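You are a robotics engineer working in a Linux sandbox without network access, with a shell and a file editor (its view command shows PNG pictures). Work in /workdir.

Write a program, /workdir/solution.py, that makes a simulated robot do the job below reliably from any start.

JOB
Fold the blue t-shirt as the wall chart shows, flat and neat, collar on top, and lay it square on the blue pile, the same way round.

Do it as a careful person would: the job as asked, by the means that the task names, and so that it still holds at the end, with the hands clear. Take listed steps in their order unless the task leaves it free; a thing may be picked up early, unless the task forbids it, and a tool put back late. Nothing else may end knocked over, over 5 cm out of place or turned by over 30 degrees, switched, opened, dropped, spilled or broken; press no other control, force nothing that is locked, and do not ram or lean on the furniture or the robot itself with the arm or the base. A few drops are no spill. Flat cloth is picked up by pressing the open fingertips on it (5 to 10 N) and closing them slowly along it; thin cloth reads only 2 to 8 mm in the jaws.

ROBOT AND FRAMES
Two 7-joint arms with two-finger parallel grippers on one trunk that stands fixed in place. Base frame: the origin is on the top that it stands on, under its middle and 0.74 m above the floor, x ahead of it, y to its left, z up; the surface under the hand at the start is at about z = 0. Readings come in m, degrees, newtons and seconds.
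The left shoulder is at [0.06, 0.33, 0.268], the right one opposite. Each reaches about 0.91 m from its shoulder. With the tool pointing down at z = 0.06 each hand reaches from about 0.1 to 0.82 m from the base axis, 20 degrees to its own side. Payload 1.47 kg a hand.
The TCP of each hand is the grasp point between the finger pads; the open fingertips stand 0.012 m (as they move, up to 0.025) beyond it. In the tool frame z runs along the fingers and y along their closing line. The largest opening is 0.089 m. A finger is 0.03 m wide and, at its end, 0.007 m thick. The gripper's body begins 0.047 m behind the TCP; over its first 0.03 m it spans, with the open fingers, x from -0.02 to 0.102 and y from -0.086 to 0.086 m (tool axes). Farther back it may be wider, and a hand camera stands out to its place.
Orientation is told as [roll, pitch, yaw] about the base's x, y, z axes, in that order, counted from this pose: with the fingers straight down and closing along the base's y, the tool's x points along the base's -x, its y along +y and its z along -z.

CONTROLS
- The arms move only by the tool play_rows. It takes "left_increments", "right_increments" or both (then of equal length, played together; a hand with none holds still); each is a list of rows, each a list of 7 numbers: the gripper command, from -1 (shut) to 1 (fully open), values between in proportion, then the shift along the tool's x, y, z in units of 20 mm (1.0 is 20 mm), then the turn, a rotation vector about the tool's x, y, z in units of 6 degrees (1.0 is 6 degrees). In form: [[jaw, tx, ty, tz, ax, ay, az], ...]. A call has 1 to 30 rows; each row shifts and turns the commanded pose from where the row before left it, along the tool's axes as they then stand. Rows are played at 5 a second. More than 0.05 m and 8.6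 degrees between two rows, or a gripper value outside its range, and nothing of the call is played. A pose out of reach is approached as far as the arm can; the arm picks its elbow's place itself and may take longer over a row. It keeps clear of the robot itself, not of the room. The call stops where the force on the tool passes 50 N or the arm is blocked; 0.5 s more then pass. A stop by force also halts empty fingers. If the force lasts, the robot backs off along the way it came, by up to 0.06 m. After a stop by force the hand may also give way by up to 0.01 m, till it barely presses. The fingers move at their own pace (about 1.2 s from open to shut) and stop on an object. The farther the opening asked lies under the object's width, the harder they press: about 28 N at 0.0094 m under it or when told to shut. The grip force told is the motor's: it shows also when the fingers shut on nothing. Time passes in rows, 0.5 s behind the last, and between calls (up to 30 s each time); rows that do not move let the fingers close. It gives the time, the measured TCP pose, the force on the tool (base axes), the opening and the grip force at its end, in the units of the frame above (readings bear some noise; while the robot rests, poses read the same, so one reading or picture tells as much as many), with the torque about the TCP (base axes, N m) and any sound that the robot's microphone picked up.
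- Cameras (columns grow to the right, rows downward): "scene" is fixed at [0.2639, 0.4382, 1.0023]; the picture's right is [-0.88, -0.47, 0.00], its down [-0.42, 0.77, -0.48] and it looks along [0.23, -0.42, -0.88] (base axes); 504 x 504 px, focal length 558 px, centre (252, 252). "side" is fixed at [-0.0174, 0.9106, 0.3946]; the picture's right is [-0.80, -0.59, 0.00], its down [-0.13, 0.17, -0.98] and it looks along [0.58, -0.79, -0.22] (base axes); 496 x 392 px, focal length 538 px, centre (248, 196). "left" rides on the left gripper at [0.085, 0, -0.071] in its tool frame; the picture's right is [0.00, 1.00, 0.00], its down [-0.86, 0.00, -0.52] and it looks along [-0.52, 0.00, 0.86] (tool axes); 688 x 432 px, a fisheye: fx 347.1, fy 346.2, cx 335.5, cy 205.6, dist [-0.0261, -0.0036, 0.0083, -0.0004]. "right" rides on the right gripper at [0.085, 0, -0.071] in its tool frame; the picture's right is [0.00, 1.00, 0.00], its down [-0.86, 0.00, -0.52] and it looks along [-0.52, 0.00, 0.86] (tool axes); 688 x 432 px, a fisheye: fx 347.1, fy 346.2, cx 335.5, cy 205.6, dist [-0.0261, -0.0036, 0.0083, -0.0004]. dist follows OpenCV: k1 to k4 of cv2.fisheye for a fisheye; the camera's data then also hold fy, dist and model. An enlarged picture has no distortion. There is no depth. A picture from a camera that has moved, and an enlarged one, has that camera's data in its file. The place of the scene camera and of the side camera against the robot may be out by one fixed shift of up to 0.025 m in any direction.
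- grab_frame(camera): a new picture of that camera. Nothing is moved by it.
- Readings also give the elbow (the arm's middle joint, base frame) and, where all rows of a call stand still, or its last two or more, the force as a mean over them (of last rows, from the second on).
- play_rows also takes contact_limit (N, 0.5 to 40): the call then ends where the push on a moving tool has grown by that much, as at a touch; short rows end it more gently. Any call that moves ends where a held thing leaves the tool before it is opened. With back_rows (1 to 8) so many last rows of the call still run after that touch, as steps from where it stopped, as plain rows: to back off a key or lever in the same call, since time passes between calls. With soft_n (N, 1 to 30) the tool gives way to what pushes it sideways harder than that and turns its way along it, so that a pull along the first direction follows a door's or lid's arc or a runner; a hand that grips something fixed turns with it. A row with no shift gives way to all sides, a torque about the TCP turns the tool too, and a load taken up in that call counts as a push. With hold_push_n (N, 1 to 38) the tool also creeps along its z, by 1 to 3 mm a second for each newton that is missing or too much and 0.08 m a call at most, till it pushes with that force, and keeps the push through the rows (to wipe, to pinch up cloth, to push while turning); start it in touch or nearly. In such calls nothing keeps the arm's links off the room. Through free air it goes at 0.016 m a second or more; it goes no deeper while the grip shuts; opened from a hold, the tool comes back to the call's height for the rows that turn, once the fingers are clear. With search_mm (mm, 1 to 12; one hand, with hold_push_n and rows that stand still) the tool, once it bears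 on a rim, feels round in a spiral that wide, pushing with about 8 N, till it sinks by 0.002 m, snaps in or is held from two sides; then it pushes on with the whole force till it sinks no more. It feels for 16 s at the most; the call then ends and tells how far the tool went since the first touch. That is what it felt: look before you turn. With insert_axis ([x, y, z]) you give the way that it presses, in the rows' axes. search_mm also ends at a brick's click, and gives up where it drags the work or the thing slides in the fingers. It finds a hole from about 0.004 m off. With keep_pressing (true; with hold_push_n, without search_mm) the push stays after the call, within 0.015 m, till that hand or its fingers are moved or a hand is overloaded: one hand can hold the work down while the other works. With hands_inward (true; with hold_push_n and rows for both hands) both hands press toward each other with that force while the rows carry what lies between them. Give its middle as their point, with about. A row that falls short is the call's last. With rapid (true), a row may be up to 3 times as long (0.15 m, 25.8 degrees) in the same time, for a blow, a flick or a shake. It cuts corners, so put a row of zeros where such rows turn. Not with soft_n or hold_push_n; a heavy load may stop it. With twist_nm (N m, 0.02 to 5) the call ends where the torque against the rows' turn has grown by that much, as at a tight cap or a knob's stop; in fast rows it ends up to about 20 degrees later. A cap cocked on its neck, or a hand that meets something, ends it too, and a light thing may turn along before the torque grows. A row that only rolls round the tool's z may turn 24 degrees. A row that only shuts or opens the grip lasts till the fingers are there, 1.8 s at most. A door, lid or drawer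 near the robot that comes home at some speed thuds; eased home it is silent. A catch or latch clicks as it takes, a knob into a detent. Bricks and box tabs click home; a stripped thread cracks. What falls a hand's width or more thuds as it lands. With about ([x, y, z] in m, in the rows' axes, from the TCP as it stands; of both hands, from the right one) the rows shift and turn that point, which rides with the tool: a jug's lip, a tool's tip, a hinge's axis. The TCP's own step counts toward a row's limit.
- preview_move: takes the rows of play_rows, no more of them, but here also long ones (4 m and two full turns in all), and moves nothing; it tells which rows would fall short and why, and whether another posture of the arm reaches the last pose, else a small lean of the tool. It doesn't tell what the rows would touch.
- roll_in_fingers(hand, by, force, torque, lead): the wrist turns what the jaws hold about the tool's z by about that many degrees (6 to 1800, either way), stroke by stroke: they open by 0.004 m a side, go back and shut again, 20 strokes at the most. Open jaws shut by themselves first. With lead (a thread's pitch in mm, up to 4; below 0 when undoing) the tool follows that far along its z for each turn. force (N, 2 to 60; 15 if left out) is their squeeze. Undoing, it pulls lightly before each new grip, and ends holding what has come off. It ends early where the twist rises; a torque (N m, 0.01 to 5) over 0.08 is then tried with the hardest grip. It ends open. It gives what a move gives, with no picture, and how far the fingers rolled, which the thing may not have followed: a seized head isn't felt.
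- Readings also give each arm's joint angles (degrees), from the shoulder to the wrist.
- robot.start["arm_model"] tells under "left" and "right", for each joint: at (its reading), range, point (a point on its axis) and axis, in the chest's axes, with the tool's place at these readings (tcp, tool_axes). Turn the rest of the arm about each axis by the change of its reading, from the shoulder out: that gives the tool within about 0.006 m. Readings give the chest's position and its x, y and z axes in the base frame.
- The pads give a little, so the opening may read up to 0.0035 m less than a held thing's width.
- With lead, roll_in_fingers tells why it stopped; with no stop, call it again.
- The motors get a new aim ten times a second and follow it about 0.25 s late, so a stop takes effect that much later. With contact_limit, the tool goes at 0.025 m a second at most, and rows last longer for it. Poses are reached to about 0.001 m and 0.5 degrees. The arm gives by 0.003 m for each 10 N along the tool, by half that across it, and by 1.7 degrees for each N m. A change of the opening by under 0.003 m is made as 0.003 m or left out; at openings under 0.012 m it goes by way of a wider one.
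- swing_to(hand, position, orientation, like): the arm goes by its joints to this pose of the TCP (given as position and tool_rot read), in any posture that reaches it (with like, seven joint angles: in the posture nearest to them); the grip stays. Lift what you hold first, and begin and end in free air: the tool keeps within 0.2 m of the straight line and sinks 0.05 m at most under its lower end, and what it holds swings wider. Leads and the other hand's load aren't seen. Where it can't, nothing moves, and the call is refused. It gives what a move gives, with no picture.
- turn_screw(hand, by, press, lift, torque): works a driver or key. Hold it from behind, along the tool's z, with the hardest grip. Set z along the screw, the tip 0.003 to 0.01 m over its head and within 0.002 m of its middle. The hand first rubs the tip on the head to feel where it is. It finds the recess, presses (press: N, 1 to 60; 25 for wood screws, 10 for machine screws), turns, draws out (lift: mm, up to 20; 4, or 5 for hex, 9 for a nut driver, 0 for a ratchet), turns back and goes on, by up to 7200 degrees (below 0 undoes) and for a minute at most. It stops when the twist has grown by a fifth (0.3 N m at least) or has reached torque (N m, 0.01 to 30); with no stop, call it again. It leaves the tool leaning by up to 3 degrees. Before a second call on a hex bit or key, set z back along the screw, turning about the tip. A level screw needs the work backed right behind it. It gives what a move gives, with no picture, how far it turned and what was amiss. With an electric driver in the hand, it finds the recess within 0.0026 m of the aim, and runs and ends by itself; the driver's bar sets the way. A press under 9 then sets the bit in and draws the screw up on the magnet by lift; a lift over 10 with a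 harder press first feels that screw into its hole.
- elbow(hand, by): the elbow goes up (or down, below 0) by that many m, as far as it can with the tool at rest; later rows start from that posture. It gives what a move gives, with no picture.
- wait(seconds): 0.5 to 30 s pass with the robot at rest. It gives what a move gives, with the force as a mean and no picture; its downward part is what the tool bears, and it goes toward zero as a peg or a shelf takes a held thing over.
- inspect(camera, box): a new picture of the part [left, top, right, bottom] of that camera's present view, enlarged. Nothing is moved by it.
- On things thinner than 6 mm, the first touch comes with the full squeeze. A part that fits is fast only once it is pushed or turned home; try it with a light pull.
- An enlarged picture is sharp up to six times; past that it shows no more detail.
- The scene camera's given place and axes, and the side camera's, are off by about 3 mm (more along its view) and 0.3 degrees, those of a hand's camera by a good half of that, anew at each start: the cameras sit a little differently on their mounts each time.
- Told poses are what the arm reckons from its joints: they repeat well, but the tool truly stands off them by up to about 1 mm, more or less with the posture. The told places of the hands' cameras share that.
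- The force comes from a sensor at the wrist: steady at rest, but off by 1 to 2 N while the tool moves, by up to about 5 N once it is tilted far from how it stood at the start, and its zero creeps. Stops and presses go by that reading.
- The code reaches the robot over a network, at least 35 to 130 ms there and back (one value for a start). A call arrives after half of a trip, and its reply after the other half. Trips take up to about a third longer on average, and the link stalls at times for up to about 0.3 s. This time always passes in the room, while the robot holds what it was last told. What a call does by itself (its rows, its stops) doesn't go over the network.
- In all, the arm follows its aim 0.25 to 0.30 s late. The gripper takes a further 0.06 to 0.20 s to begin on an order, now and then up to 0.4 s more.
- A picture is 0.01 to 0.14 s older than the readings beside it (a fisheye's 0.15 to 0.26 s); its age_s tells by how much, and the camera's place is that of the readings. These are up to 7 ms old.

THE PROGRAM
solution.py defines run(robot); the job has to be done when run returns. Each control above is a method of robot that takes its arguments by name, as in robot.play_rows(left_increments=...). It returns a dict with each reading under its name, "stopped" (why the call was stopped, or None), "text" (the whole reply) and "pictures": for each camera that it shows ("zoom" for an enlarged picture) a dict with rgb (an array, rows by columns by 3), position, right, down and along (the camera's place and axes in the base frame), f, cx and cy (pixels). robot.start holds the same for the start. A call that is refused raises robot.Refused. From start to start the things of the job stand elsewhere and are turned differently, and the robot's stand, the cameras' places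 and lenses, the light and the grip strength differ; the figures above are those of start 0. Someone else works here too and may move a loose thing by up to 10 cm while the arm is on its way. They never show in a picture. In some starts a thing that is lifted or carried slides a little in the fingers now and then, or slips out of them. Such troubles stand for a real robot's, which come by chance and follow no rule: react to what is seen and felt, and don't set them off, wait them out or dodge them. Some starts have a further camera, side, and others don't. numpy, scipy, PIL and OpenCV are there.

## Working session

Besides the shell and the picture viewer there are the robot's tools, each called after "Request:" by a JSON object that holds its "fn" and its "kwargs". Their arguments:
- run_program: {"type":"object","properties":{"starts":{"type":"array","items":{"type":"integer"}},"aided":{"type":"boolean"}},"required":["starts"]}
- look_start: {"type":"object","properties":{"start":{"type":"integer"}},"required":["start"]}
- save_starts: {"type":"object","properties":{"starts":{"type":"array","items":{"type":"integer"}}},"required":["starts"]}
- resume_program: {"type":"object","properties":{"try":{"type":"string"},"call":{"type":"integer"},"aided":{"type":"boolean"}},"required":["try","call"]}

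Start 0 reads:
time: 0.0
left_position: [0.4451, 0.4611, 0.2795]
left_tool_rot: [0.0, 0.0, 0.0]
left_wrist_force: [0.0, 0.0, 0.0]
left_wrist_torque: [0.0, 0.0, 0.0]
left_opening: 0.0888
left_grip_force: 0.0
left_joint angles: [-25.7, -13.8, 6.2, 122.8, 1.6, 71.0, 159.8]
left_elbow: [0.0449, 0.3173, 0.5649]
right_position: [0.4629, 0.0068, 0.276]
right_tool_rot: [0.0, 0.0, 0.0]
right_wrist_force: [0.0, 0.0, 0.0]
right_wrist_torque: [0.0, 0.0, 0.0]
right_opening: 0.0888
right_grip_force: 0.1
right_joint angles: [29.4, 9.4, 11.5, 97.7, -1.9, 73.1, -138.7]
right_elbow: [0.141, -0.272, 0.549]
chest position: [-0.0001, -0.0, 0.2681]
chest axes: [[1.0, 0.0, 0.0], [0.0, 1.0, 0.0], [0.0, 0.0, 1.0]]
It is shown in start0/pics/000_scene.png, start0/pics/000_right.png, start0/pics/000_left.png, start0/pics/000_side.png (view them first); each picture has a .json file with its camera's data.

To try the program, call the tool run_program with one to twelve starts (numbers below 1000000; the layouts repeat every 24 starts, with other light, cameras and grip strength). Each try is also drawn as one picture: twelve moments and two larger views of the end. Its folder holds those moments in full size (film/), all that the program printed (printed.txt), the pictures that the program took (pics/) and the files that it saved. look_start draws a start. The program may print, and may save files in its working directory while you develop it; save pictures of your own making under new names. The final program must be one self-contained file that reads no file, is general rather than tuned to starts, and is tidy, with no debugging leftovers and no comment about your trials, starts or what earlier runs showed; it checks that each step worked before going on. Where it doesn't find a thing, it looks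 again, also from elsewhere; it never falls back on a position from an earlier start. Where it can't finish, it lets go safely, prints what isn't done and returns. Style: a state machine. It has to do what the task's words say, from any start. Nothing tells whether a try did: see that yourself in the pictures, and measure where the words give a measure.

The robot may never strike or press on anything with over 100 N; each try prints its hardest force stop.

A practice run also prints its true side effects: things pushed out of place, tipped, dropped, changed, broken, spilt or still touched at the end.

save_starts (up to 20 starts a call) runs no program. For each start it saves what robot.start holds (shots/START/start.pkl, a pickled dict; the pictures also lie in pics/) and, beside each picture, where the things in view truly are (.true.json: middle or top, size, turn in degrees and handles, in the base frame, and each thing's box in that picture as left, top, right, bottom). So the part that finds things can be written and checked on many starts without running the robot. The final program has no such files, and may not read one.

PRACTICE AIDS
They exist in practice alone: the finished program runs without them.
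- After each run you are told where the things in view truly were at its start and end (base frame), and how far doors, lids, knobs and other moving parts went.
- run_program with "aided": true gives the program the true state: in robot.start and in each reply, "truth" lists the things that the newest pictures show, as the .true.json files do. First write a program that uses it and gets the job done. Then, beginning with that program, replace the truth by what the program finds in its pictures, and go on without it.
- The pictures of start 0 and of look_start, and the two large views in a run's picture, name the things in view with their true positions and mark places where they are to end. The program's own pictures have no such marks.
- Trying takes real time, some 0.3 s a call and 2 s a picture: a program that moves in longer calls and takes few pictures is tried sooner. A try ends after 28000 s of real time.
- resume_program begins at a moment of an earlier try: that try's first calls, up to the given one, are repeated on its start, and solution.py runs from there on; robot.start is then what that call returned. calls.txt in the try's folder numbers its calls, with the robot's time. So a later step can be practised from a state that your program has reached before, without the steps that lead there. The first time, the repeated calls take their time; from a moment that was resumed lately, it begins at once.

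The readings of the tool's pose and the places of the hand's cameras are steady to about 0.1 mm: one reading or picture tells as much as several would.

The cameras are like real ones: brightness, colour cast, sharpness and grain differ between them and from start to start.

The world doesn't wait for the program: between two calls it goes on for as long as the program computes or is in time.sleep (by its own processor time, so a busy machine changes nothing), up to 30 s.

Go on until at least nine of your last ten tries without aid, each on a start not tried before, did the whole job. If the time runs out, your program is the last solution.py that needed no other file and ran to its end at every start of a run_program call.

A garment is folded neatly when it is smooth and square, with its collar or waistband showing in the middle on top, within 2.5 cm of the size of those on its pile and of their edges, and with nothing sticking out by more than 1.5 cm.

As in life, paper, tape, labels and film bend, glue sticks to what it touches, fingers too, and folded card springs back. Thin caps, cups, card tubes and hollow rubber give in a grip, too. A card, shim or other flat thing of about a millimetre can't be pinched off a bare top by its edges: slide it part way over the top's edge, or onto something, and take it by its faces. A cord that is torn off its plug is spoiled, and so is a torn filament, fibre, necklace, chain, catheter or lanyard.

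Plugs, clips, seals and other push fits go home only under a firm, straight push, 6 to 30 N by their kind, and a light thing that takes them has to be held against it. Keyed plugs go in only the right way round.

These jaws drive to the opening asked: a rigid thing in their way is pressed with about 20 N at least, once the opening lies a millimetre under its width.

```bash
cd /workdir; ls -laR . | head -50; nproc; free -g; python3 -c "import cv2, numpy, scipy; print(cv2.__version__, numpy.__version__, scipy.__version__)"; python3 --version
```

```text
.:
total 16
drwxr-xr-x  4 agent agent 4096 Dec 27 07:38 .
drwxr-xr-x 22 root  root  4096 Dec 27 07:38 ..
drwxr-xr-x  2 agent agent 4096 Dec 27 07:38 pics
drwxr-xr-x  3 agent agent 4096 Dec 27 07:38 start0

./pics:
total 8
drwxr-xr-x 2 agent agent 4096 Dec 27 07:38 .
drwxr-xr-x 4 agent agent 4096 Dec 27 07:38 ..

./start0:
total 12
drwxr-xr-x 3 agent agent 4096 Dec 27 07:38 .
drwxr-xr-x 4 agent agent 4096 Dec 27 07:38 ..
drwxr-xr-x 2 agent agent 4096 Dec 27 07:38 pics

./start0/pics:
total 1472
drwxr-xr-x 2 agent agent   4096 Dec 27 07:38 .
drwxr-xr-x 3 agent agent   4096 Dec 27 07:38 ..
-rw-r--r-- 1 agent agent    275 Jan  1  1970 000_left.json
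-rw-r--r-- 1 agent agent 419678 Jan  1  1970 000_left.png
-rw-r--r-- 1 agent agent    273 Jan  1  1970 000_right.json
-rw-r--r-- 1 agent agent 372142 Jan  1  1970 000_right.png
-rw-r--r-- 1 agent agent    199 Jan  1  1970 000_scene.json
-rw-r--r-- 1 agent agent 404502 Jan  1  1970 000_scene.png
-rw-r--r-- 1 agent agent    198 Jan  1  1970 000_side.json
-rw-r--r-- 1 agent agent 280857 Jan  1  1970 000_side.png
2
               total        used        free      shared  buff/cache   available
Mem:               3           0           3           0           0           3
Swap:              0           0           0
4.12.0 2.3.5 1.16.1
Python 3.13.15
```

View /workdir/start0/pics/000_scene.png

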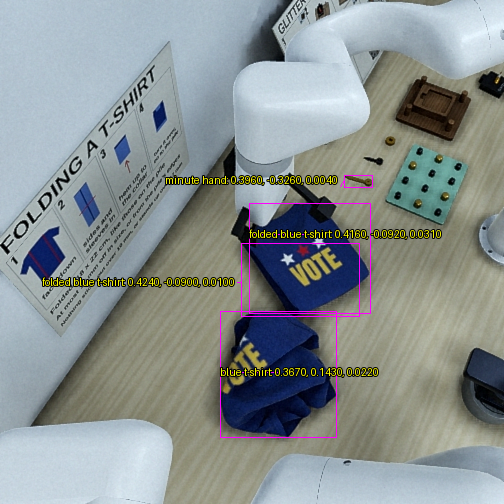

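View /workdir/start0/pics/000_side.png

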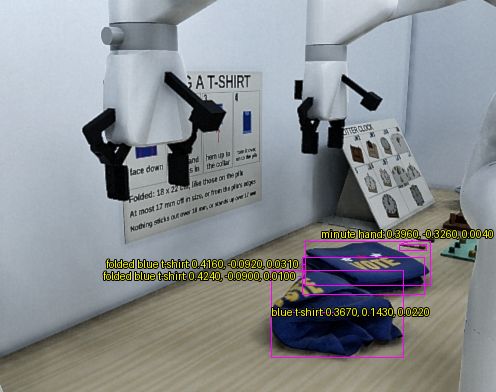

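View /workdir/start0/pics/000_left.png

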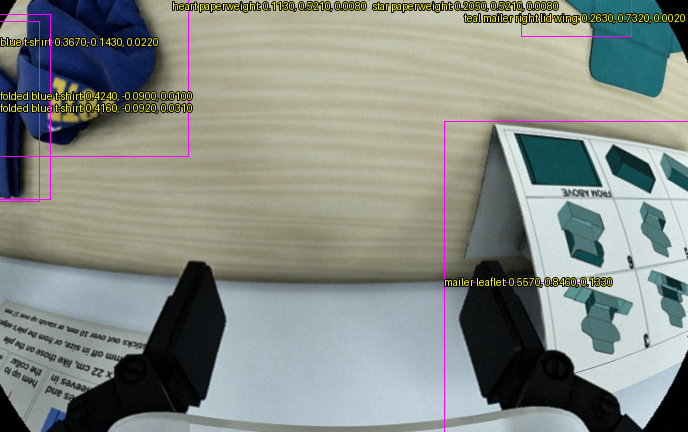

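View /workdir/start0/pics/000_right.png

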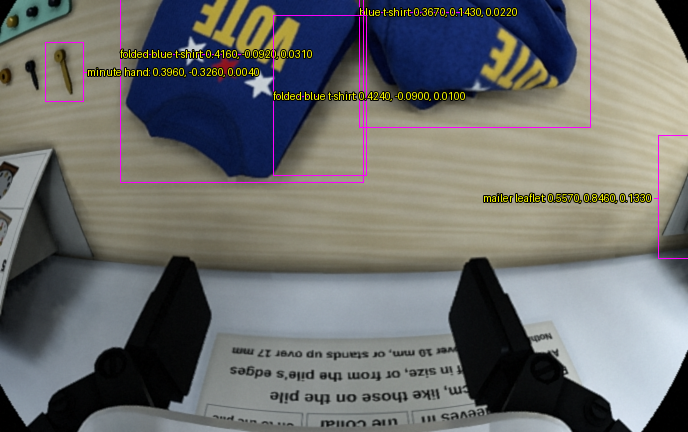

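Request:
{"fn": "save_starts", "kwargs": {"starts": [0,1,2,3,4,5,6,7,8,9,10,11,12,13,14,15,16,17,18,19]}}

```text
shots/0: start.pkl, pics/000_scene.true.json, pics/000_right.true.json, pics/000_left.true.json, pics/000_side.true.json
shots/1: start.pkl, pics/000_scene.true.json, pics/000_right.true.json, pics/000_left.true.json, pics/000_side.true.json
shots/2: start.pkl, pics/000_scene.true.json, pics/000_right.true.json, pics/000_left.true.json, pics/000_side.true.json
shots/3: start.pkl, pics/000_scene.true.json, pics/000_right.true.json, pics/000_left.true.json, pics/000_side.true.json
shots/4: start.pkl, pics/000_scene.true.json, pics/000_right.true.json, pics/000_left.true.json, pics/000_side.true.json
shots/5: start.pkl, pics/000_scene.true.json, pics/000_right.true.json, pics/000_left.true.json, pics/000_side.true.json
shots/6: start.pkl, pics/000_scene.true.json, pics/000_right.true.json, pics/000_left.true.json, pics/000_side.true.json
shots/7: start.pkl, pics/000_scene.true.json, pics/000_right.true.json, pics/000_left.true.json, pics/000_side.true.json
shots/8: start.pkl, pics/000_scene.true.json, pics/000_right.true.json, pics/000_left.true.json, pics/000_side.true.json
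shots/9: start.pkl, pics/000_scene.true.json, pics/000_right.true.json, pics/000_left.true.json, pics/000_side.true.json
shots/10: start.pkl, pics/000_scene.true.json, pics/000_right.true.json, pics/000_left.true.json, pics/000_side.true.json
shots/11: start.pkl, pics/000_scene.true.json, pics/000_right.true.json, pics/000_left.true.json, pics/000_side.true.json
shots/12: start.pkl, pics/000_scene.true.json, pics/000_right.true.json, pics/000_left.true.json, pics/000_side.true.json
shots/13: start.pkl, pics/000_scene.true.json, pics/000_right.true.json, pics/000_left.true.json, pics/000_side.true.json
shots/14: start.pkl, pics/000_scene.true.json, pics/000_right.true.json, pics/000_left.true.json, pics/000_side.true.json
shots/15: start.pkl, pics/000_scene.true.json, pics/000_right.true.json, pics/000_left.true.json, pics/000_side.true.json
shots/16: start.pkl, pics/000_scene.true.json, pics/000_right.true.json, pics/000_left.true.json, pics/000_side.true.json
shots/17: start.pkl, pics/000_scene.true.json, pics/000_right.true.json, pics/000_left.true.json, pics/000_side.true.json
shots/18: start.pkl, pics/000_scene.true.json, pics/000_right.true.json, pics/000_left.true.json, pics/000_side.true.json
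shots/19: start.pkl, pics/000_scene.true.json, pics/000_right.true.json, pics/000_left.true.json, pics/000_side.true.json
```

Request:
{"fn": "save_starts", "kwargs": {"starts": [20,21,22,23,24,25,26,27]}}

```text
shots/20: start.pkl, pics/000_scene.true.json, pics/000_right.true.json, pics/000_left.true.json, pics/000_side.true.json
shots/21: start.pkl, pics/000_scene.true.json, pics/000_right.true.json, pics/000_left.true.json, pics/000_side.true.json
shots/22: start.pkl, pics/000_scene.true.json, pics/000_right.true.json, pics/000_left.true.json, pics/000_side.true.json
shots/23: start.pkl, pics/000_scene.true.json, pics/000_right.true.json, pics/000_left.true.json, pics/000_side.true.json
shots/24: start.pkl, pics/000_scene.true.json, pics/000_right.true.json, pics/000_left.true.json, pics/000_side.true.json
shots/25: start.pkl, pics/000_scene.true.json, pics/000_right.true.json, pics/000_left.true.json, pics/000_side.true.json
shots/26: start.pkl, pics/000_scene.true.json, pics/000_right.true.json, pics/000_left.true.json, pics/000_side.true.json
shots/27: start.pkl, pics/000_scene.true.json, pics/000_right.true.json, pics/000_left.true.json, pics/000_side.true.json
```

```bash
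cd /workdir; ls -la shots/0 shots/0/pics; cat shots/0/pics/000_scene.true.json; echo; cat shots/0/pics/000_left.true.json; echo; python3 -c "
import pickle
d=pickle.load(open('shots/0/start.pkl','rb'))
for k,v in d.items():
    if k=='pictures':
        for c,p in v.items(): print(c,{a:(b.shape if hasattr(b,'shape') else b) for a,b in p.items()})
    else: print(k,':',v)
"; pip list 2>/dev/null; which gcc g++ cc clang
```

```text
shots/0:
total 3076
drwxr-xr-x  3 agent agent    4096 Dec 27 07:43 .
drwxr-xr-x 30 agent agent    4096 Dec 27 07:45 ..
drwxr-xr-x  2 agent agent    4096 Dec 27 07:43 pics
-rw-r--r--  1 agent agent 3133855 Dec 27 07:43 start.pkl

shots/0/pics:
total 1524
drwxr-xr-x 2 agent agent   4096 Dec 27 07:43 .
drwxr-xr-x 3 agent agent   4096 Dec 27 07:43 ..
-rw-r--r-- 1 agent agent    275 Jan  1  1970 000_left.json
-rw-r--r-- 1 agent agent 427275 Jan  1  1970 000_left.png
-rw-r--r-- 1 agent agent   1678 Jan  1  1970 000_left.true.json
-rw-r--r-- 1 agent agent    273 Jan  1  1970 000_right.json
-rw-r--r-- 1 agent agent 379514 Jan  1  1970 000_right.png
-rw-r--r-- 1 agent agent   1620 Jan  1  1970 000_right.true.json
-rw-r--r-- 1 agent agent    199 Jan  1  1970 000_scene.json
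-rw-r--r-- 1 agent agent 418051 Jan  1  1970 000_scene.png
-rw-r--r-- 1 agent agent   1594 Jan  1  1970 000_scene.true.json
-rw-r--r-- 1 agent agent    198 Jan  1  1970 000_side.json
-rw-r--r-- 1 agent agent 284772 Jan  1  1970 000_side.png
-rw-r--r-- 1 agent agent   1594 Jan  1  1970 000_side.true.json
{"time_s": 0.0, "things": [{"name": "blue t-shirt", "centre": [0.367, 0.143, 0.022], "corners": [[0.288, 0.236, 0.003], [0.325, 0.044, 0.011], [0.47, 0.097, 0.002], [0.391, 0.268, 0.023]], "top_z": 0.062, "own_corners": [[0.368, 0.174, 0.001], [0.345, 0.155, 0.002], [0.385, 0.087, 0.001], [0.284, 0.175, 0.006]], "lies_open": 0.25, "neck": [0.448, 0.139, 0.012], "box": [220, 311, 336, 437]}, {"name": "folded blue t-shirt", "centre": [0.416, -0.092, 0.031], "size": [0.189, 0.229, 0.021], "yaw": -121.0, "tilt": 0, "foot_top_z": [0.021, 0.042], "box": [249, 203, 370, 313]}, {"name": "folded blue t-shirt", "centre": [0.424, -0.09, 0.01], "size": [0.189, 0.229, 0.021], "yaw": -124.0, "tilt": 0, "foot_top_z": [-0.002, 0.022], "box": [241, 243, 359, 316]}, {"name": "star paperweight", "centre": [0.205, 0.521, 0.008], "size": [0.048, 0.045, 0.016], "yaw": -82.0, "tilt": 0, "foot_top_z": [0.0, 0.016]}, {"name": "teal mailer right lid wing", "centre": [0.263, 0.732, 0.002], "handles": [[0.274, 0.703, 0.002]], "moves": "turns", "axis": [-1.0, 0.0, 0.0], "pivot": [0.261, 0.759, 0.002], "now": 0.0, "shut_open": [90.0, 0.0]}, {"name": "heart paperweight", "centre": [0.113, 0.521, 0.008], "size": [0.046, 0.044, 0.016], "yaw": -100.0, "tilt": 0, "foot_top_z": [0.0, 0.016]}, {"name": "minute hand", "centre": [0.396, -0.326, 0.004], "size": [0.016, 0.062, 0.008], "yaw": -82.0, "tilt": 0, "foot_top_z": [0.0, 0.008], "box": [344, 175, 372, 187]}, {"name": "mailer leaflet", "centre": [0.557, 0.846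, 0.133], "size": [0.42, 0.193, 0.265], "yaw": -90.0, "tilt": 0, "foot_top_z": [0.0, 0.265]}]}
{"time_s": 0.0, "things": [{"name": "blue t-shirt", "centre": [0.367, 0.143, 0.022], "corners": [[0.288, 0.236, 0.003], [0.325, 0.044, 0.011], [0.47, 0.097, 0.002], [0.391, 0.268, 0.023]], "top_z": 0.062, "own_corners": [[0.368, 0.174, 0.001], [0.345, 0.155, 0.002], [0.385, 0.087, 0.001], [0.284, 0.175, 0.006]], "lies_open": 0.25, "neck": [0.448, 0.139, 0.012], "box": [-5, -70, 188, 156]}, {"name": "folded blue t-shirt", "centre": [0.416, -0.092, 0.031], "size": [0.189, 0.229, 0.021], "yaw": -121.0, "tilt": 0, "foot_top_z": [0.021, 0.042], "box": [-49, 21, 39, 201]}, {"name": "folded blue t-shirt", "centre": [0.424, -0.09, 0.01], "size": [0.189, 0.229, 0.021], "yaw": -124.0, "tilt": 0, "foot_top_z": [-0.002, 0.022], "box": [-49, 14, 50, 199]}, {"name": "star paperweight", "centre": [0.205, 0.521, 0.008], "size": [0.048, 0.045, 0.016], "yaw": -82.0, "tilt": 0, "foot_top_z": [0.0, 0.016], "box": [373, -140, 434, -92]}, {"name": "teal mailer right lid wing", "centre": [0.263, 0.732, 0.002], "handles": [[0.274, 0.703, 0.002]], "moves": "turns", "axis": [-1.0, 0.0, 0.0], "pivot": [0.261, 0.759, 0.002], "now": 0.0, "shut_open": [90.0, 0.0], "box": [521, -90, 631, 36]}, {"name": "heart paperweight", "centre": [0.113, 0.521, 0.008], "size": [0.046, 0.044, 0.016], "yaw": -100.0, "tilt": 0, "foot_top_z": [0.0, 0.016], "box": [373, -177, 424, -161]}, {"name": "minute hand", "centre": [0.396, -0.326, 0.004], "size": [0.016, 0.062, 0.008], "yaw": -82.0, "tilt": 0, "foot_top_z": [0.0, 0.008]}, {"name": "mailer leaflet", "centre": [0.557, 0.846, 0.133], "size": [0.42, 0.193, 0.265], "yaw": -90.0, "tilt": 0, "foot_top_z": [0.0, 0.265], "box": [444, 121, 718, 438]}]}
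stopped : None
text : time: 0.0
left_position: [0.4451, 0.4611, 0.2795]
left_tool_rot: [0.0, 0.0, 0.0]
left_wrist_force: [0.0, 0.0, 0.0]
left_wrist_torque: [0.0, 0.0, 0.0]
left_opening: 0.0888
left_grip_force: 0.0
left_joint angles: [-25.7, -13.8, 6.2, 122.8, 1.6, 71.0, 159.8]
left_elbow: [0.0449, 0.3173, 0.5649]
right_position: [0.4629, 0.0068, 0.276]
right_tool_rot: [0.0, 0.0, 0.0]
right_wrist_force: [0.0, 0.0, 0.0]
right_wrist_torque: [0.0, 0.0, 0.0]
right_opening: 0.0888
right_grip_force: 0.1
right_joint angles: [29.4, 9.4, 11.5, 97.7, -1.9, 73.1, -138.7]
right_elbow: [0.141, -0.272, 0.549]
chest position: [-0.0001, -0.0, 0.2681]
chest axes: [[1.0, 0.0, 0.0], [0.0, 1.0, 0.0], [0.0, 0.0, 1.0]]
time : 0.0
left_position : [0.4451, 0.4611, 0.2795]
left_tool_rot : [0.0, 0.0, 0.0]
left_wrist_force : [0.0, 0.0, 0.0]
left_wrist_torque : [0.0, 0.0, 0.0]
left_opening : 0.0888
left_grip_force : 0.0
left_joint angles : [-25.7, -13.8, 6.2, 122.8, 1.6, 71.0, 159.8]
left_elbow : [0.0449, 0.3173, 0.5649]
right_position : [0.4629, 0.0068, 0.276]
right_tool_rot : [0.0, 0.0, 0.0]
right_wrist_force : [0.0, 0.0, 0.0]
right_wrist_torque : [0.0, 0.0, 0.0]
right_opening : 0.0888
right_grip_force : 0.1
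right_joint angles : [29.4, 9.4, 11.5, 97.7, -1.9, 73.1, -138.7]
right_elbow : [0.141, -0.272, 0.549]
chest position : [-0.0001, -0.0, 0.2681]
chest axes : [[1.0, 0.0, 0.0], [0.0, 1.0, 0.0], [0.0, 0.0, 1.0]]
scene {'position': (3,), 'right': (3,), 'down': (3,), 'along': (3,), 'f': 558.0, 'cx': 252.0, 'cy': 252.0, 'age_s': 0.096, 'rgb': (504, 504, 3)}
right {'position': (3,), 'right': (3,), 'down': (3,), 'along': (3,), 'f': 347.1, 'cx': 335.5, 'cy': 205.6, 'fy': 346.2, 'dist': (4,), 'model': 'fisheye', 'age_s': 0.202, 'rgb': (432, 688, 3)}
left {'position': (3,), 'right': (3,), 'down': (3,), 'along': (3,), 'f': 347.1, 'cx': 335.5, 'cy': 205.6, 'fy': 346.2, 'dist': (4,), 'model': 'fisheye', 'age_s': 0.212, 'rgb': (432, 688, 3)}
side {'position': (3,), 'right': (3,), 'down': (3,), 'along': (3,), 'f': 538.5, 'cx': 248.0, 'cy': 196.0, 'age_s': 0.087, 'rgb': (392, 496, 3)}
arm_model : {'left': {'at': [-25.65, -13.77, 6.2, 122.76, 1.56, 70.95, 159.82], 'range': [[-175.0, 175.0], [-116.0, 118.0], [-175.0, 175.0], [-3.0, 181.0], [-175.0, 175.0], [-95.0, 178.0], [-175.0, 175.0]], 'point': [[0.06, 0.33, 0.0], [0.06, 0.33, 0.0], [-0.0029, 0.2998, 0.2846], [0.0453, 0.3166, 0.297], [0.3737, 0.4348, 0.2584], [0.3737, 0.4348, 0.2584], [0.445, 0.461, 0.1614]], 'axis': [[0.0, 0.0, -1.0], [-0.4329, 0.9014, 0.0], [0.2146, 0.103, -0.9713], [-0.3358, 0.9416, 0.0257], [-0.8874, -0.3254, 0.3265], [-0.3443, 0.9389, -0.0001], [0.0001, 0.0001, 1.0]], 'slides': [False, False, False, False, False, False, False], 'tcp': [0.445, 0.461, 0.0116], 'tool_axes': [[-1.0, 0.0007, 0.0001], [0.0007, 1.0, -0.0001], [-0.0001, -0.0001, -1.0]]}, 'right': {'at': [29.39, 9.4, 11.47, 97.73, -1.95, 73.07, -138.71], 'range': [[-175.0, 175.0], [-116.0, 118.0], [-175.0, 175.0], [-3.0, 181.0], [-175.0, 175.0], [-95.0, 178.0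], [-175.0, 175.0]], 'point': [[0.06, -0.33, 0.0], [0.06, -0.33, 0.0], [0.1017, -0.3065, 0.2891], [0.1408, -0.2725, 0.2807], [0.4057, -0.0434, 0.255], [0.4057, -0.0434, 0.255], [0.4628, 0.0067, 0.158]], 'axis': [[0.0, 0.0, 1.0], [-0.4908, 0.8713, 0.0], [0.1424, 0.0802, 0.9866], [-0.6519, 0.7576, 0.0325], [0.7189, 0.6311, -0.2914], [-0.6598, 0.7515, -0.0001], [-0.0001, -0.0002, -1.0]], 'slides': [False, False, False, False, False, False, False], 'tcp': [0.4628, 0.0067, 0.0082], 'tool_axes': [[-1.0, 0.0001, 0.0001], [0.0001, 1.0, -0.0002], [-0.0001, -0.0002, -1.0]]}}which: no gcc in (/usr/local/sbin:/usr/local/bin:/usr/sbin:/usr/bin:/sbin:/bin)
which: no g++ in (/usr/local/sbin:/usr/local/bin:/usr/sbin:/usr/bin:/sbin:/bin)
which: no cc in (/usr/local/sbin:/usr/local/bin:/usr/sbin:/usr/bin:/sbin:/bin)
which: no clang in (/usr/local/sbin:/usr/local/bin:/usr/sbin:/usr/bin:/sbin:/bin)
```

```bash
cd /workdir; mkdir -p v; python3 -c "
import pickle, numpy as np, cv2
for g in range(3):
  ims=[]
  for s in range(g*9,g*9+9):
    d=pickle.load(open(f'shots/{s}/start.pkl','rb'))
    im=d['pictures']['scene']['rgb'].copy()
    print(s, im.shape, list(d['pictures']), d['pictures']['scene']['position'], d['pictures']['scene']['along'], d['pictures']['scene']['f'],d['left_position'],d['right_position'], d['chest position'])
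    im=cv2.resize(im,(504,504))
    cv2.putText(im,str(s),(5,25),0,1,(255,0,0),2)
    ims.append(im)
  M=np.vstack([np.hstack(ims[i*3:i*3+3]) for i in range(3)])
  cv2.imwrite(f'v/m{g}.png',M[...,::-1])
"
```

```text
0 (504, 504, 3) ['scene', 'right', 'left', 'side'] [0.2639 0.4382 1.0023] [ 0.2255 -0.4183 -0.8799] 558.0 [0.4451, 0.4611, 0.2795] [0.4629, 0.0068, 0.276] [-0.0001, -0.0, 0.2681]
1 (504, 504, 3) ['scene', 'right', 'left', 'side'] [ 0.3376 -0.0893  0.9842] [ 0.0092  0.2814 -0.9595] 461.7 [0.3579, 0.2934, 0.3628] [0.4623, -0.0199, 0.2846] [-0.0001, -0.0, 0.2679]
2 (504, 504, 3) ['scene', 'right', 'left', 'side'] [ 0.2047 -0.2345  1.3027] [ 0.1294  0.2391 -0.9623] 692.4 [0.3673, 0.2823, 0.3621] [0.3885, -0.0499, 0.3036] [-0.0001, -0.0001, 0.2681]
3 (504, 504, 3) ['scene', 'right', 'left', 'side'] [ 0.2759 -0.1561  0.9994] [ 0.3059  0.2366 -0.9222] 515.4 [0.493, 0.4119, 0.2681] [0.3781, -0.1027, 0.3382] [-0.0, 0.0001, 0.268]
4 (504, 504, 3) ['scene', 'right', 'left', 'side'] [ 0.1288 -0.0441  1.3444] [ 0.2553  0.1322 -0.9578] 692.4 [0.3999, 0.4227, 0.2925] [0.3903, 0.0332, 0.3224] [0.0001, -0.0, 0.2679]
5 (504, 504, 3) ['scene', 'right', 'left', 'side'] [0.2948 0.2452 0.9847] [ 0.2131 -0.3143 -0.9251] 549.7 [0.3876, 0.2524, 0.3476] [0.3893, -0.0431, 0.2992] [-0.0001, -0.0001, 0.2678]
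6 (504, 504, 3) ['scene', 'right', 'left', 'side'] [0.2552 0.086  1.0238] [ 0.2535  0.0169 -0.9672] 508.7 [0.4187, 0.485, 0.2687] [0.3905, 0.0296, 0.3338] [0.0001, 0.0001, 0.2681]
7 (504, 504, 3) ['scene', 'right', 'left', 'side'] [0.3288 0.2557 1.0141] [ 0.226  -0.3081 -0.9241] 582.2 [0.4149, 0.3359, 0.2748] [0.3889, -0.0374, 0.3074] [-0.0, 0.0001, 0.2681]
8 (504, 504, 3) ['scene', 'right', 'left', 'side'] [0.2026 0.2428 0.9818] [ 0.3281 -0.0973 -0.9396] 462.8 [0.4215, 0.4827, 0.2587] [0.4626, 0.0164, 0.2562] [-0.0, 0.0, 0.2678]
9 (504, 504, 3) ['scene', 'right', 'left', 'side'] [0.3597 0.2912 1.0057] [ 0.1753 -0.3822 -0.9073] 528.4 [0.4235, 0.3256, 0.2712] [0.4585, -0.0576, 0.3429] [-0.0, 0.0, 0.268]
10 (504, 504, 3) ['scene', 'right', 'left', 'side'] [0.1883 0.2537 0.9711] [ 0.384  -0.0972 -0.9182] 470.3 [0.3814, 0.3685, 0.3409] [0.4973, -0.0034, 0.2977] [-0.0, 0.0001, 0.268]
11 (504, 504, 3) ['scene', 'right', 'left', 'side'] [-0.0591  0.116   1.3705] [ 0.275  -0.095  -0.9567] 692.4 [0.3578, 0.401, 0.3243] [0.3903, -0.0358, 0.3094] [0.0001, 0.0001, 0.2679]
12 (504, 504, 3) ['scene', 'right', 'left', 'side'] [0.1759 0.0466 1.3655] [ 0.215  -0.0753 -0.9737] 669.1 [0.3993, 0.3253, 0.297] [0.3833, -0.0806, 0.3329] [-0.0001, -0.0, 0.2681]
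13 (504, 504, 3) ['scene', 'right', 'left', 'side'] [ 0.3823 -0.1161  1.0001] [ 0.1933  0.2294 -0.9539] 451.2 [0.3824, 0.2612, 0.3507] [0.3773, -0.1028, 0.2913] [0.0, 0.0002, 0.268]
14 (504, 504, 3) ['scene', 'right', 'left', 'side'] [ 0.1987 -0.0779  0.9724] [ 0.3668  0.0865 -0.9263] 522.7 [0.3708, 0.2766, 0.2987] [0.3893, -0.0384, 0.332] [-0.0001, -0.0001, 0.2681]
15 (504, 504, 3) ['scene', 'right', 'left', 'side'] [ 0.3153 -0.0454  1.0102] [ 0.2636  0.2337 -0.9359] 496.5 [0.39, 0.5088, 0.2753] [0.4609, 0.0427, 0.2736] [-0.0001, -0.0001, 0.2682]
16 (504, 504, 3) ['scene', 'right', 'left', 'side'] [ 0.3166 -0.0409  0.9868] [ 0.0483  0.0799 -0.9956] 535.3 [0.3681, 0.2798, 0.3625] [0.3859, -0.0663, 0.3529] [0.0, -0.0001, 0.2681]
17 (504, 504, 3) ['scene', 'right', 'left', 'side'] [0.3158 0.0587 1.0341] [ 0.1042 -0.1023 -0.9893] 461.8 [0.4189, 0.3292, 0.3163] [0.4556, -0.0804, 0.2682] [0.0, 0.0, 0.2681]
18 (504, 504, 3) ['scene', 'right', 'left', 'side'] [0.3339 0.1207 1.0265] [ 0.2157 -0.047  -0.9753] 438.3 [0.4684, 0.3194, 0.2571] [0.459, -0.061, 0.2573] [-0.0, -0.0001, 0.268]
19 (504, 504, 3) ['scene', 'right', 'left', 'side'] [ 0.2303 -0.0583  0.9782] [ 0.347   0.143  -0.9269] 545.5 [0.3606, 0.3374, 0.3292] [0.3872, -0.0632, 0.2761] [-0.0001, -0.0001, 0.2678]
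20 (504, 504, 3) ['scene', 'right', 'left', 'side'] [0.2394 0.2198 0.9997] [ 0.2947 -0.0886 -0.9515] 473.3 [0.407, 0.3969, 0.3507] [0.4623, 0.015, 0.3509] [0.0, 0.0, 0.2679]
21 (504, 504, 3) ['scene', 'right', 'left', 'side'] [0.2791 0.0314 1.0048] [ 0.1723  0.0353 -0.9844] 467.2 [0.3521, 0.3004, 0.3297] [0.4991, -0.0349, 0.305] [0.0001, -0.0002, 0.268]
22 (504, 504, 3) ['scene', 'right', 'left', 'side'] [0.1125 0.1056 1.3433] [ 0.2378 -0.0536 -0.9698] 692.4 [0.3813, 0.2619, 0.3413] [0.4944, -0.0384, 0.3578] [0.0, -0.0, 0.2679]
23 (504, 504, 3) ['scene', 'right', 'left', 'side'] [ 0.2892 -0.1687  0.991 ] [ 0.1754  0.3284 -0.9281] 433.9 [0.3678, 0.2807, 0.3623] [0.462, -0.0302, 0.3304] [0.0, -0.0001, 0.268]
24 (504, 504, 3) ['scene', 'right', 'left', 'side'] [ 0.2995 -0.065   1.0111] [ 0.2241  0.2874 -0.9312] 463.3 [0.3695, 0.5234, 0.3382] [0.463, 0.0097, 0.353] [-0.0001, 0.0, 0.2679]
25 (504, 504, 3) ['scene', 'right', 'left', 'side'] [ 0.2727 -0.1861  0.9606] [ 0.1019  0.3626 -0.9263] 536.8 [0.3602, 0.2906, 0.3632] [0.3874, -0.0552, 0.2976] [-0.0003, -0.0, 0.2681]
26 (504, 504, 3) ['scene', 'right', 'left', 'side'] [ 0.3244 -0.057   0.9953] [ 0.0437  0.2115 -0.9764] 508.2 [0.3246, 0.3301, 0.3626] [0.5067, -0.0284, 0.2647] [-0.0001, 0.0, 0.268]
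```

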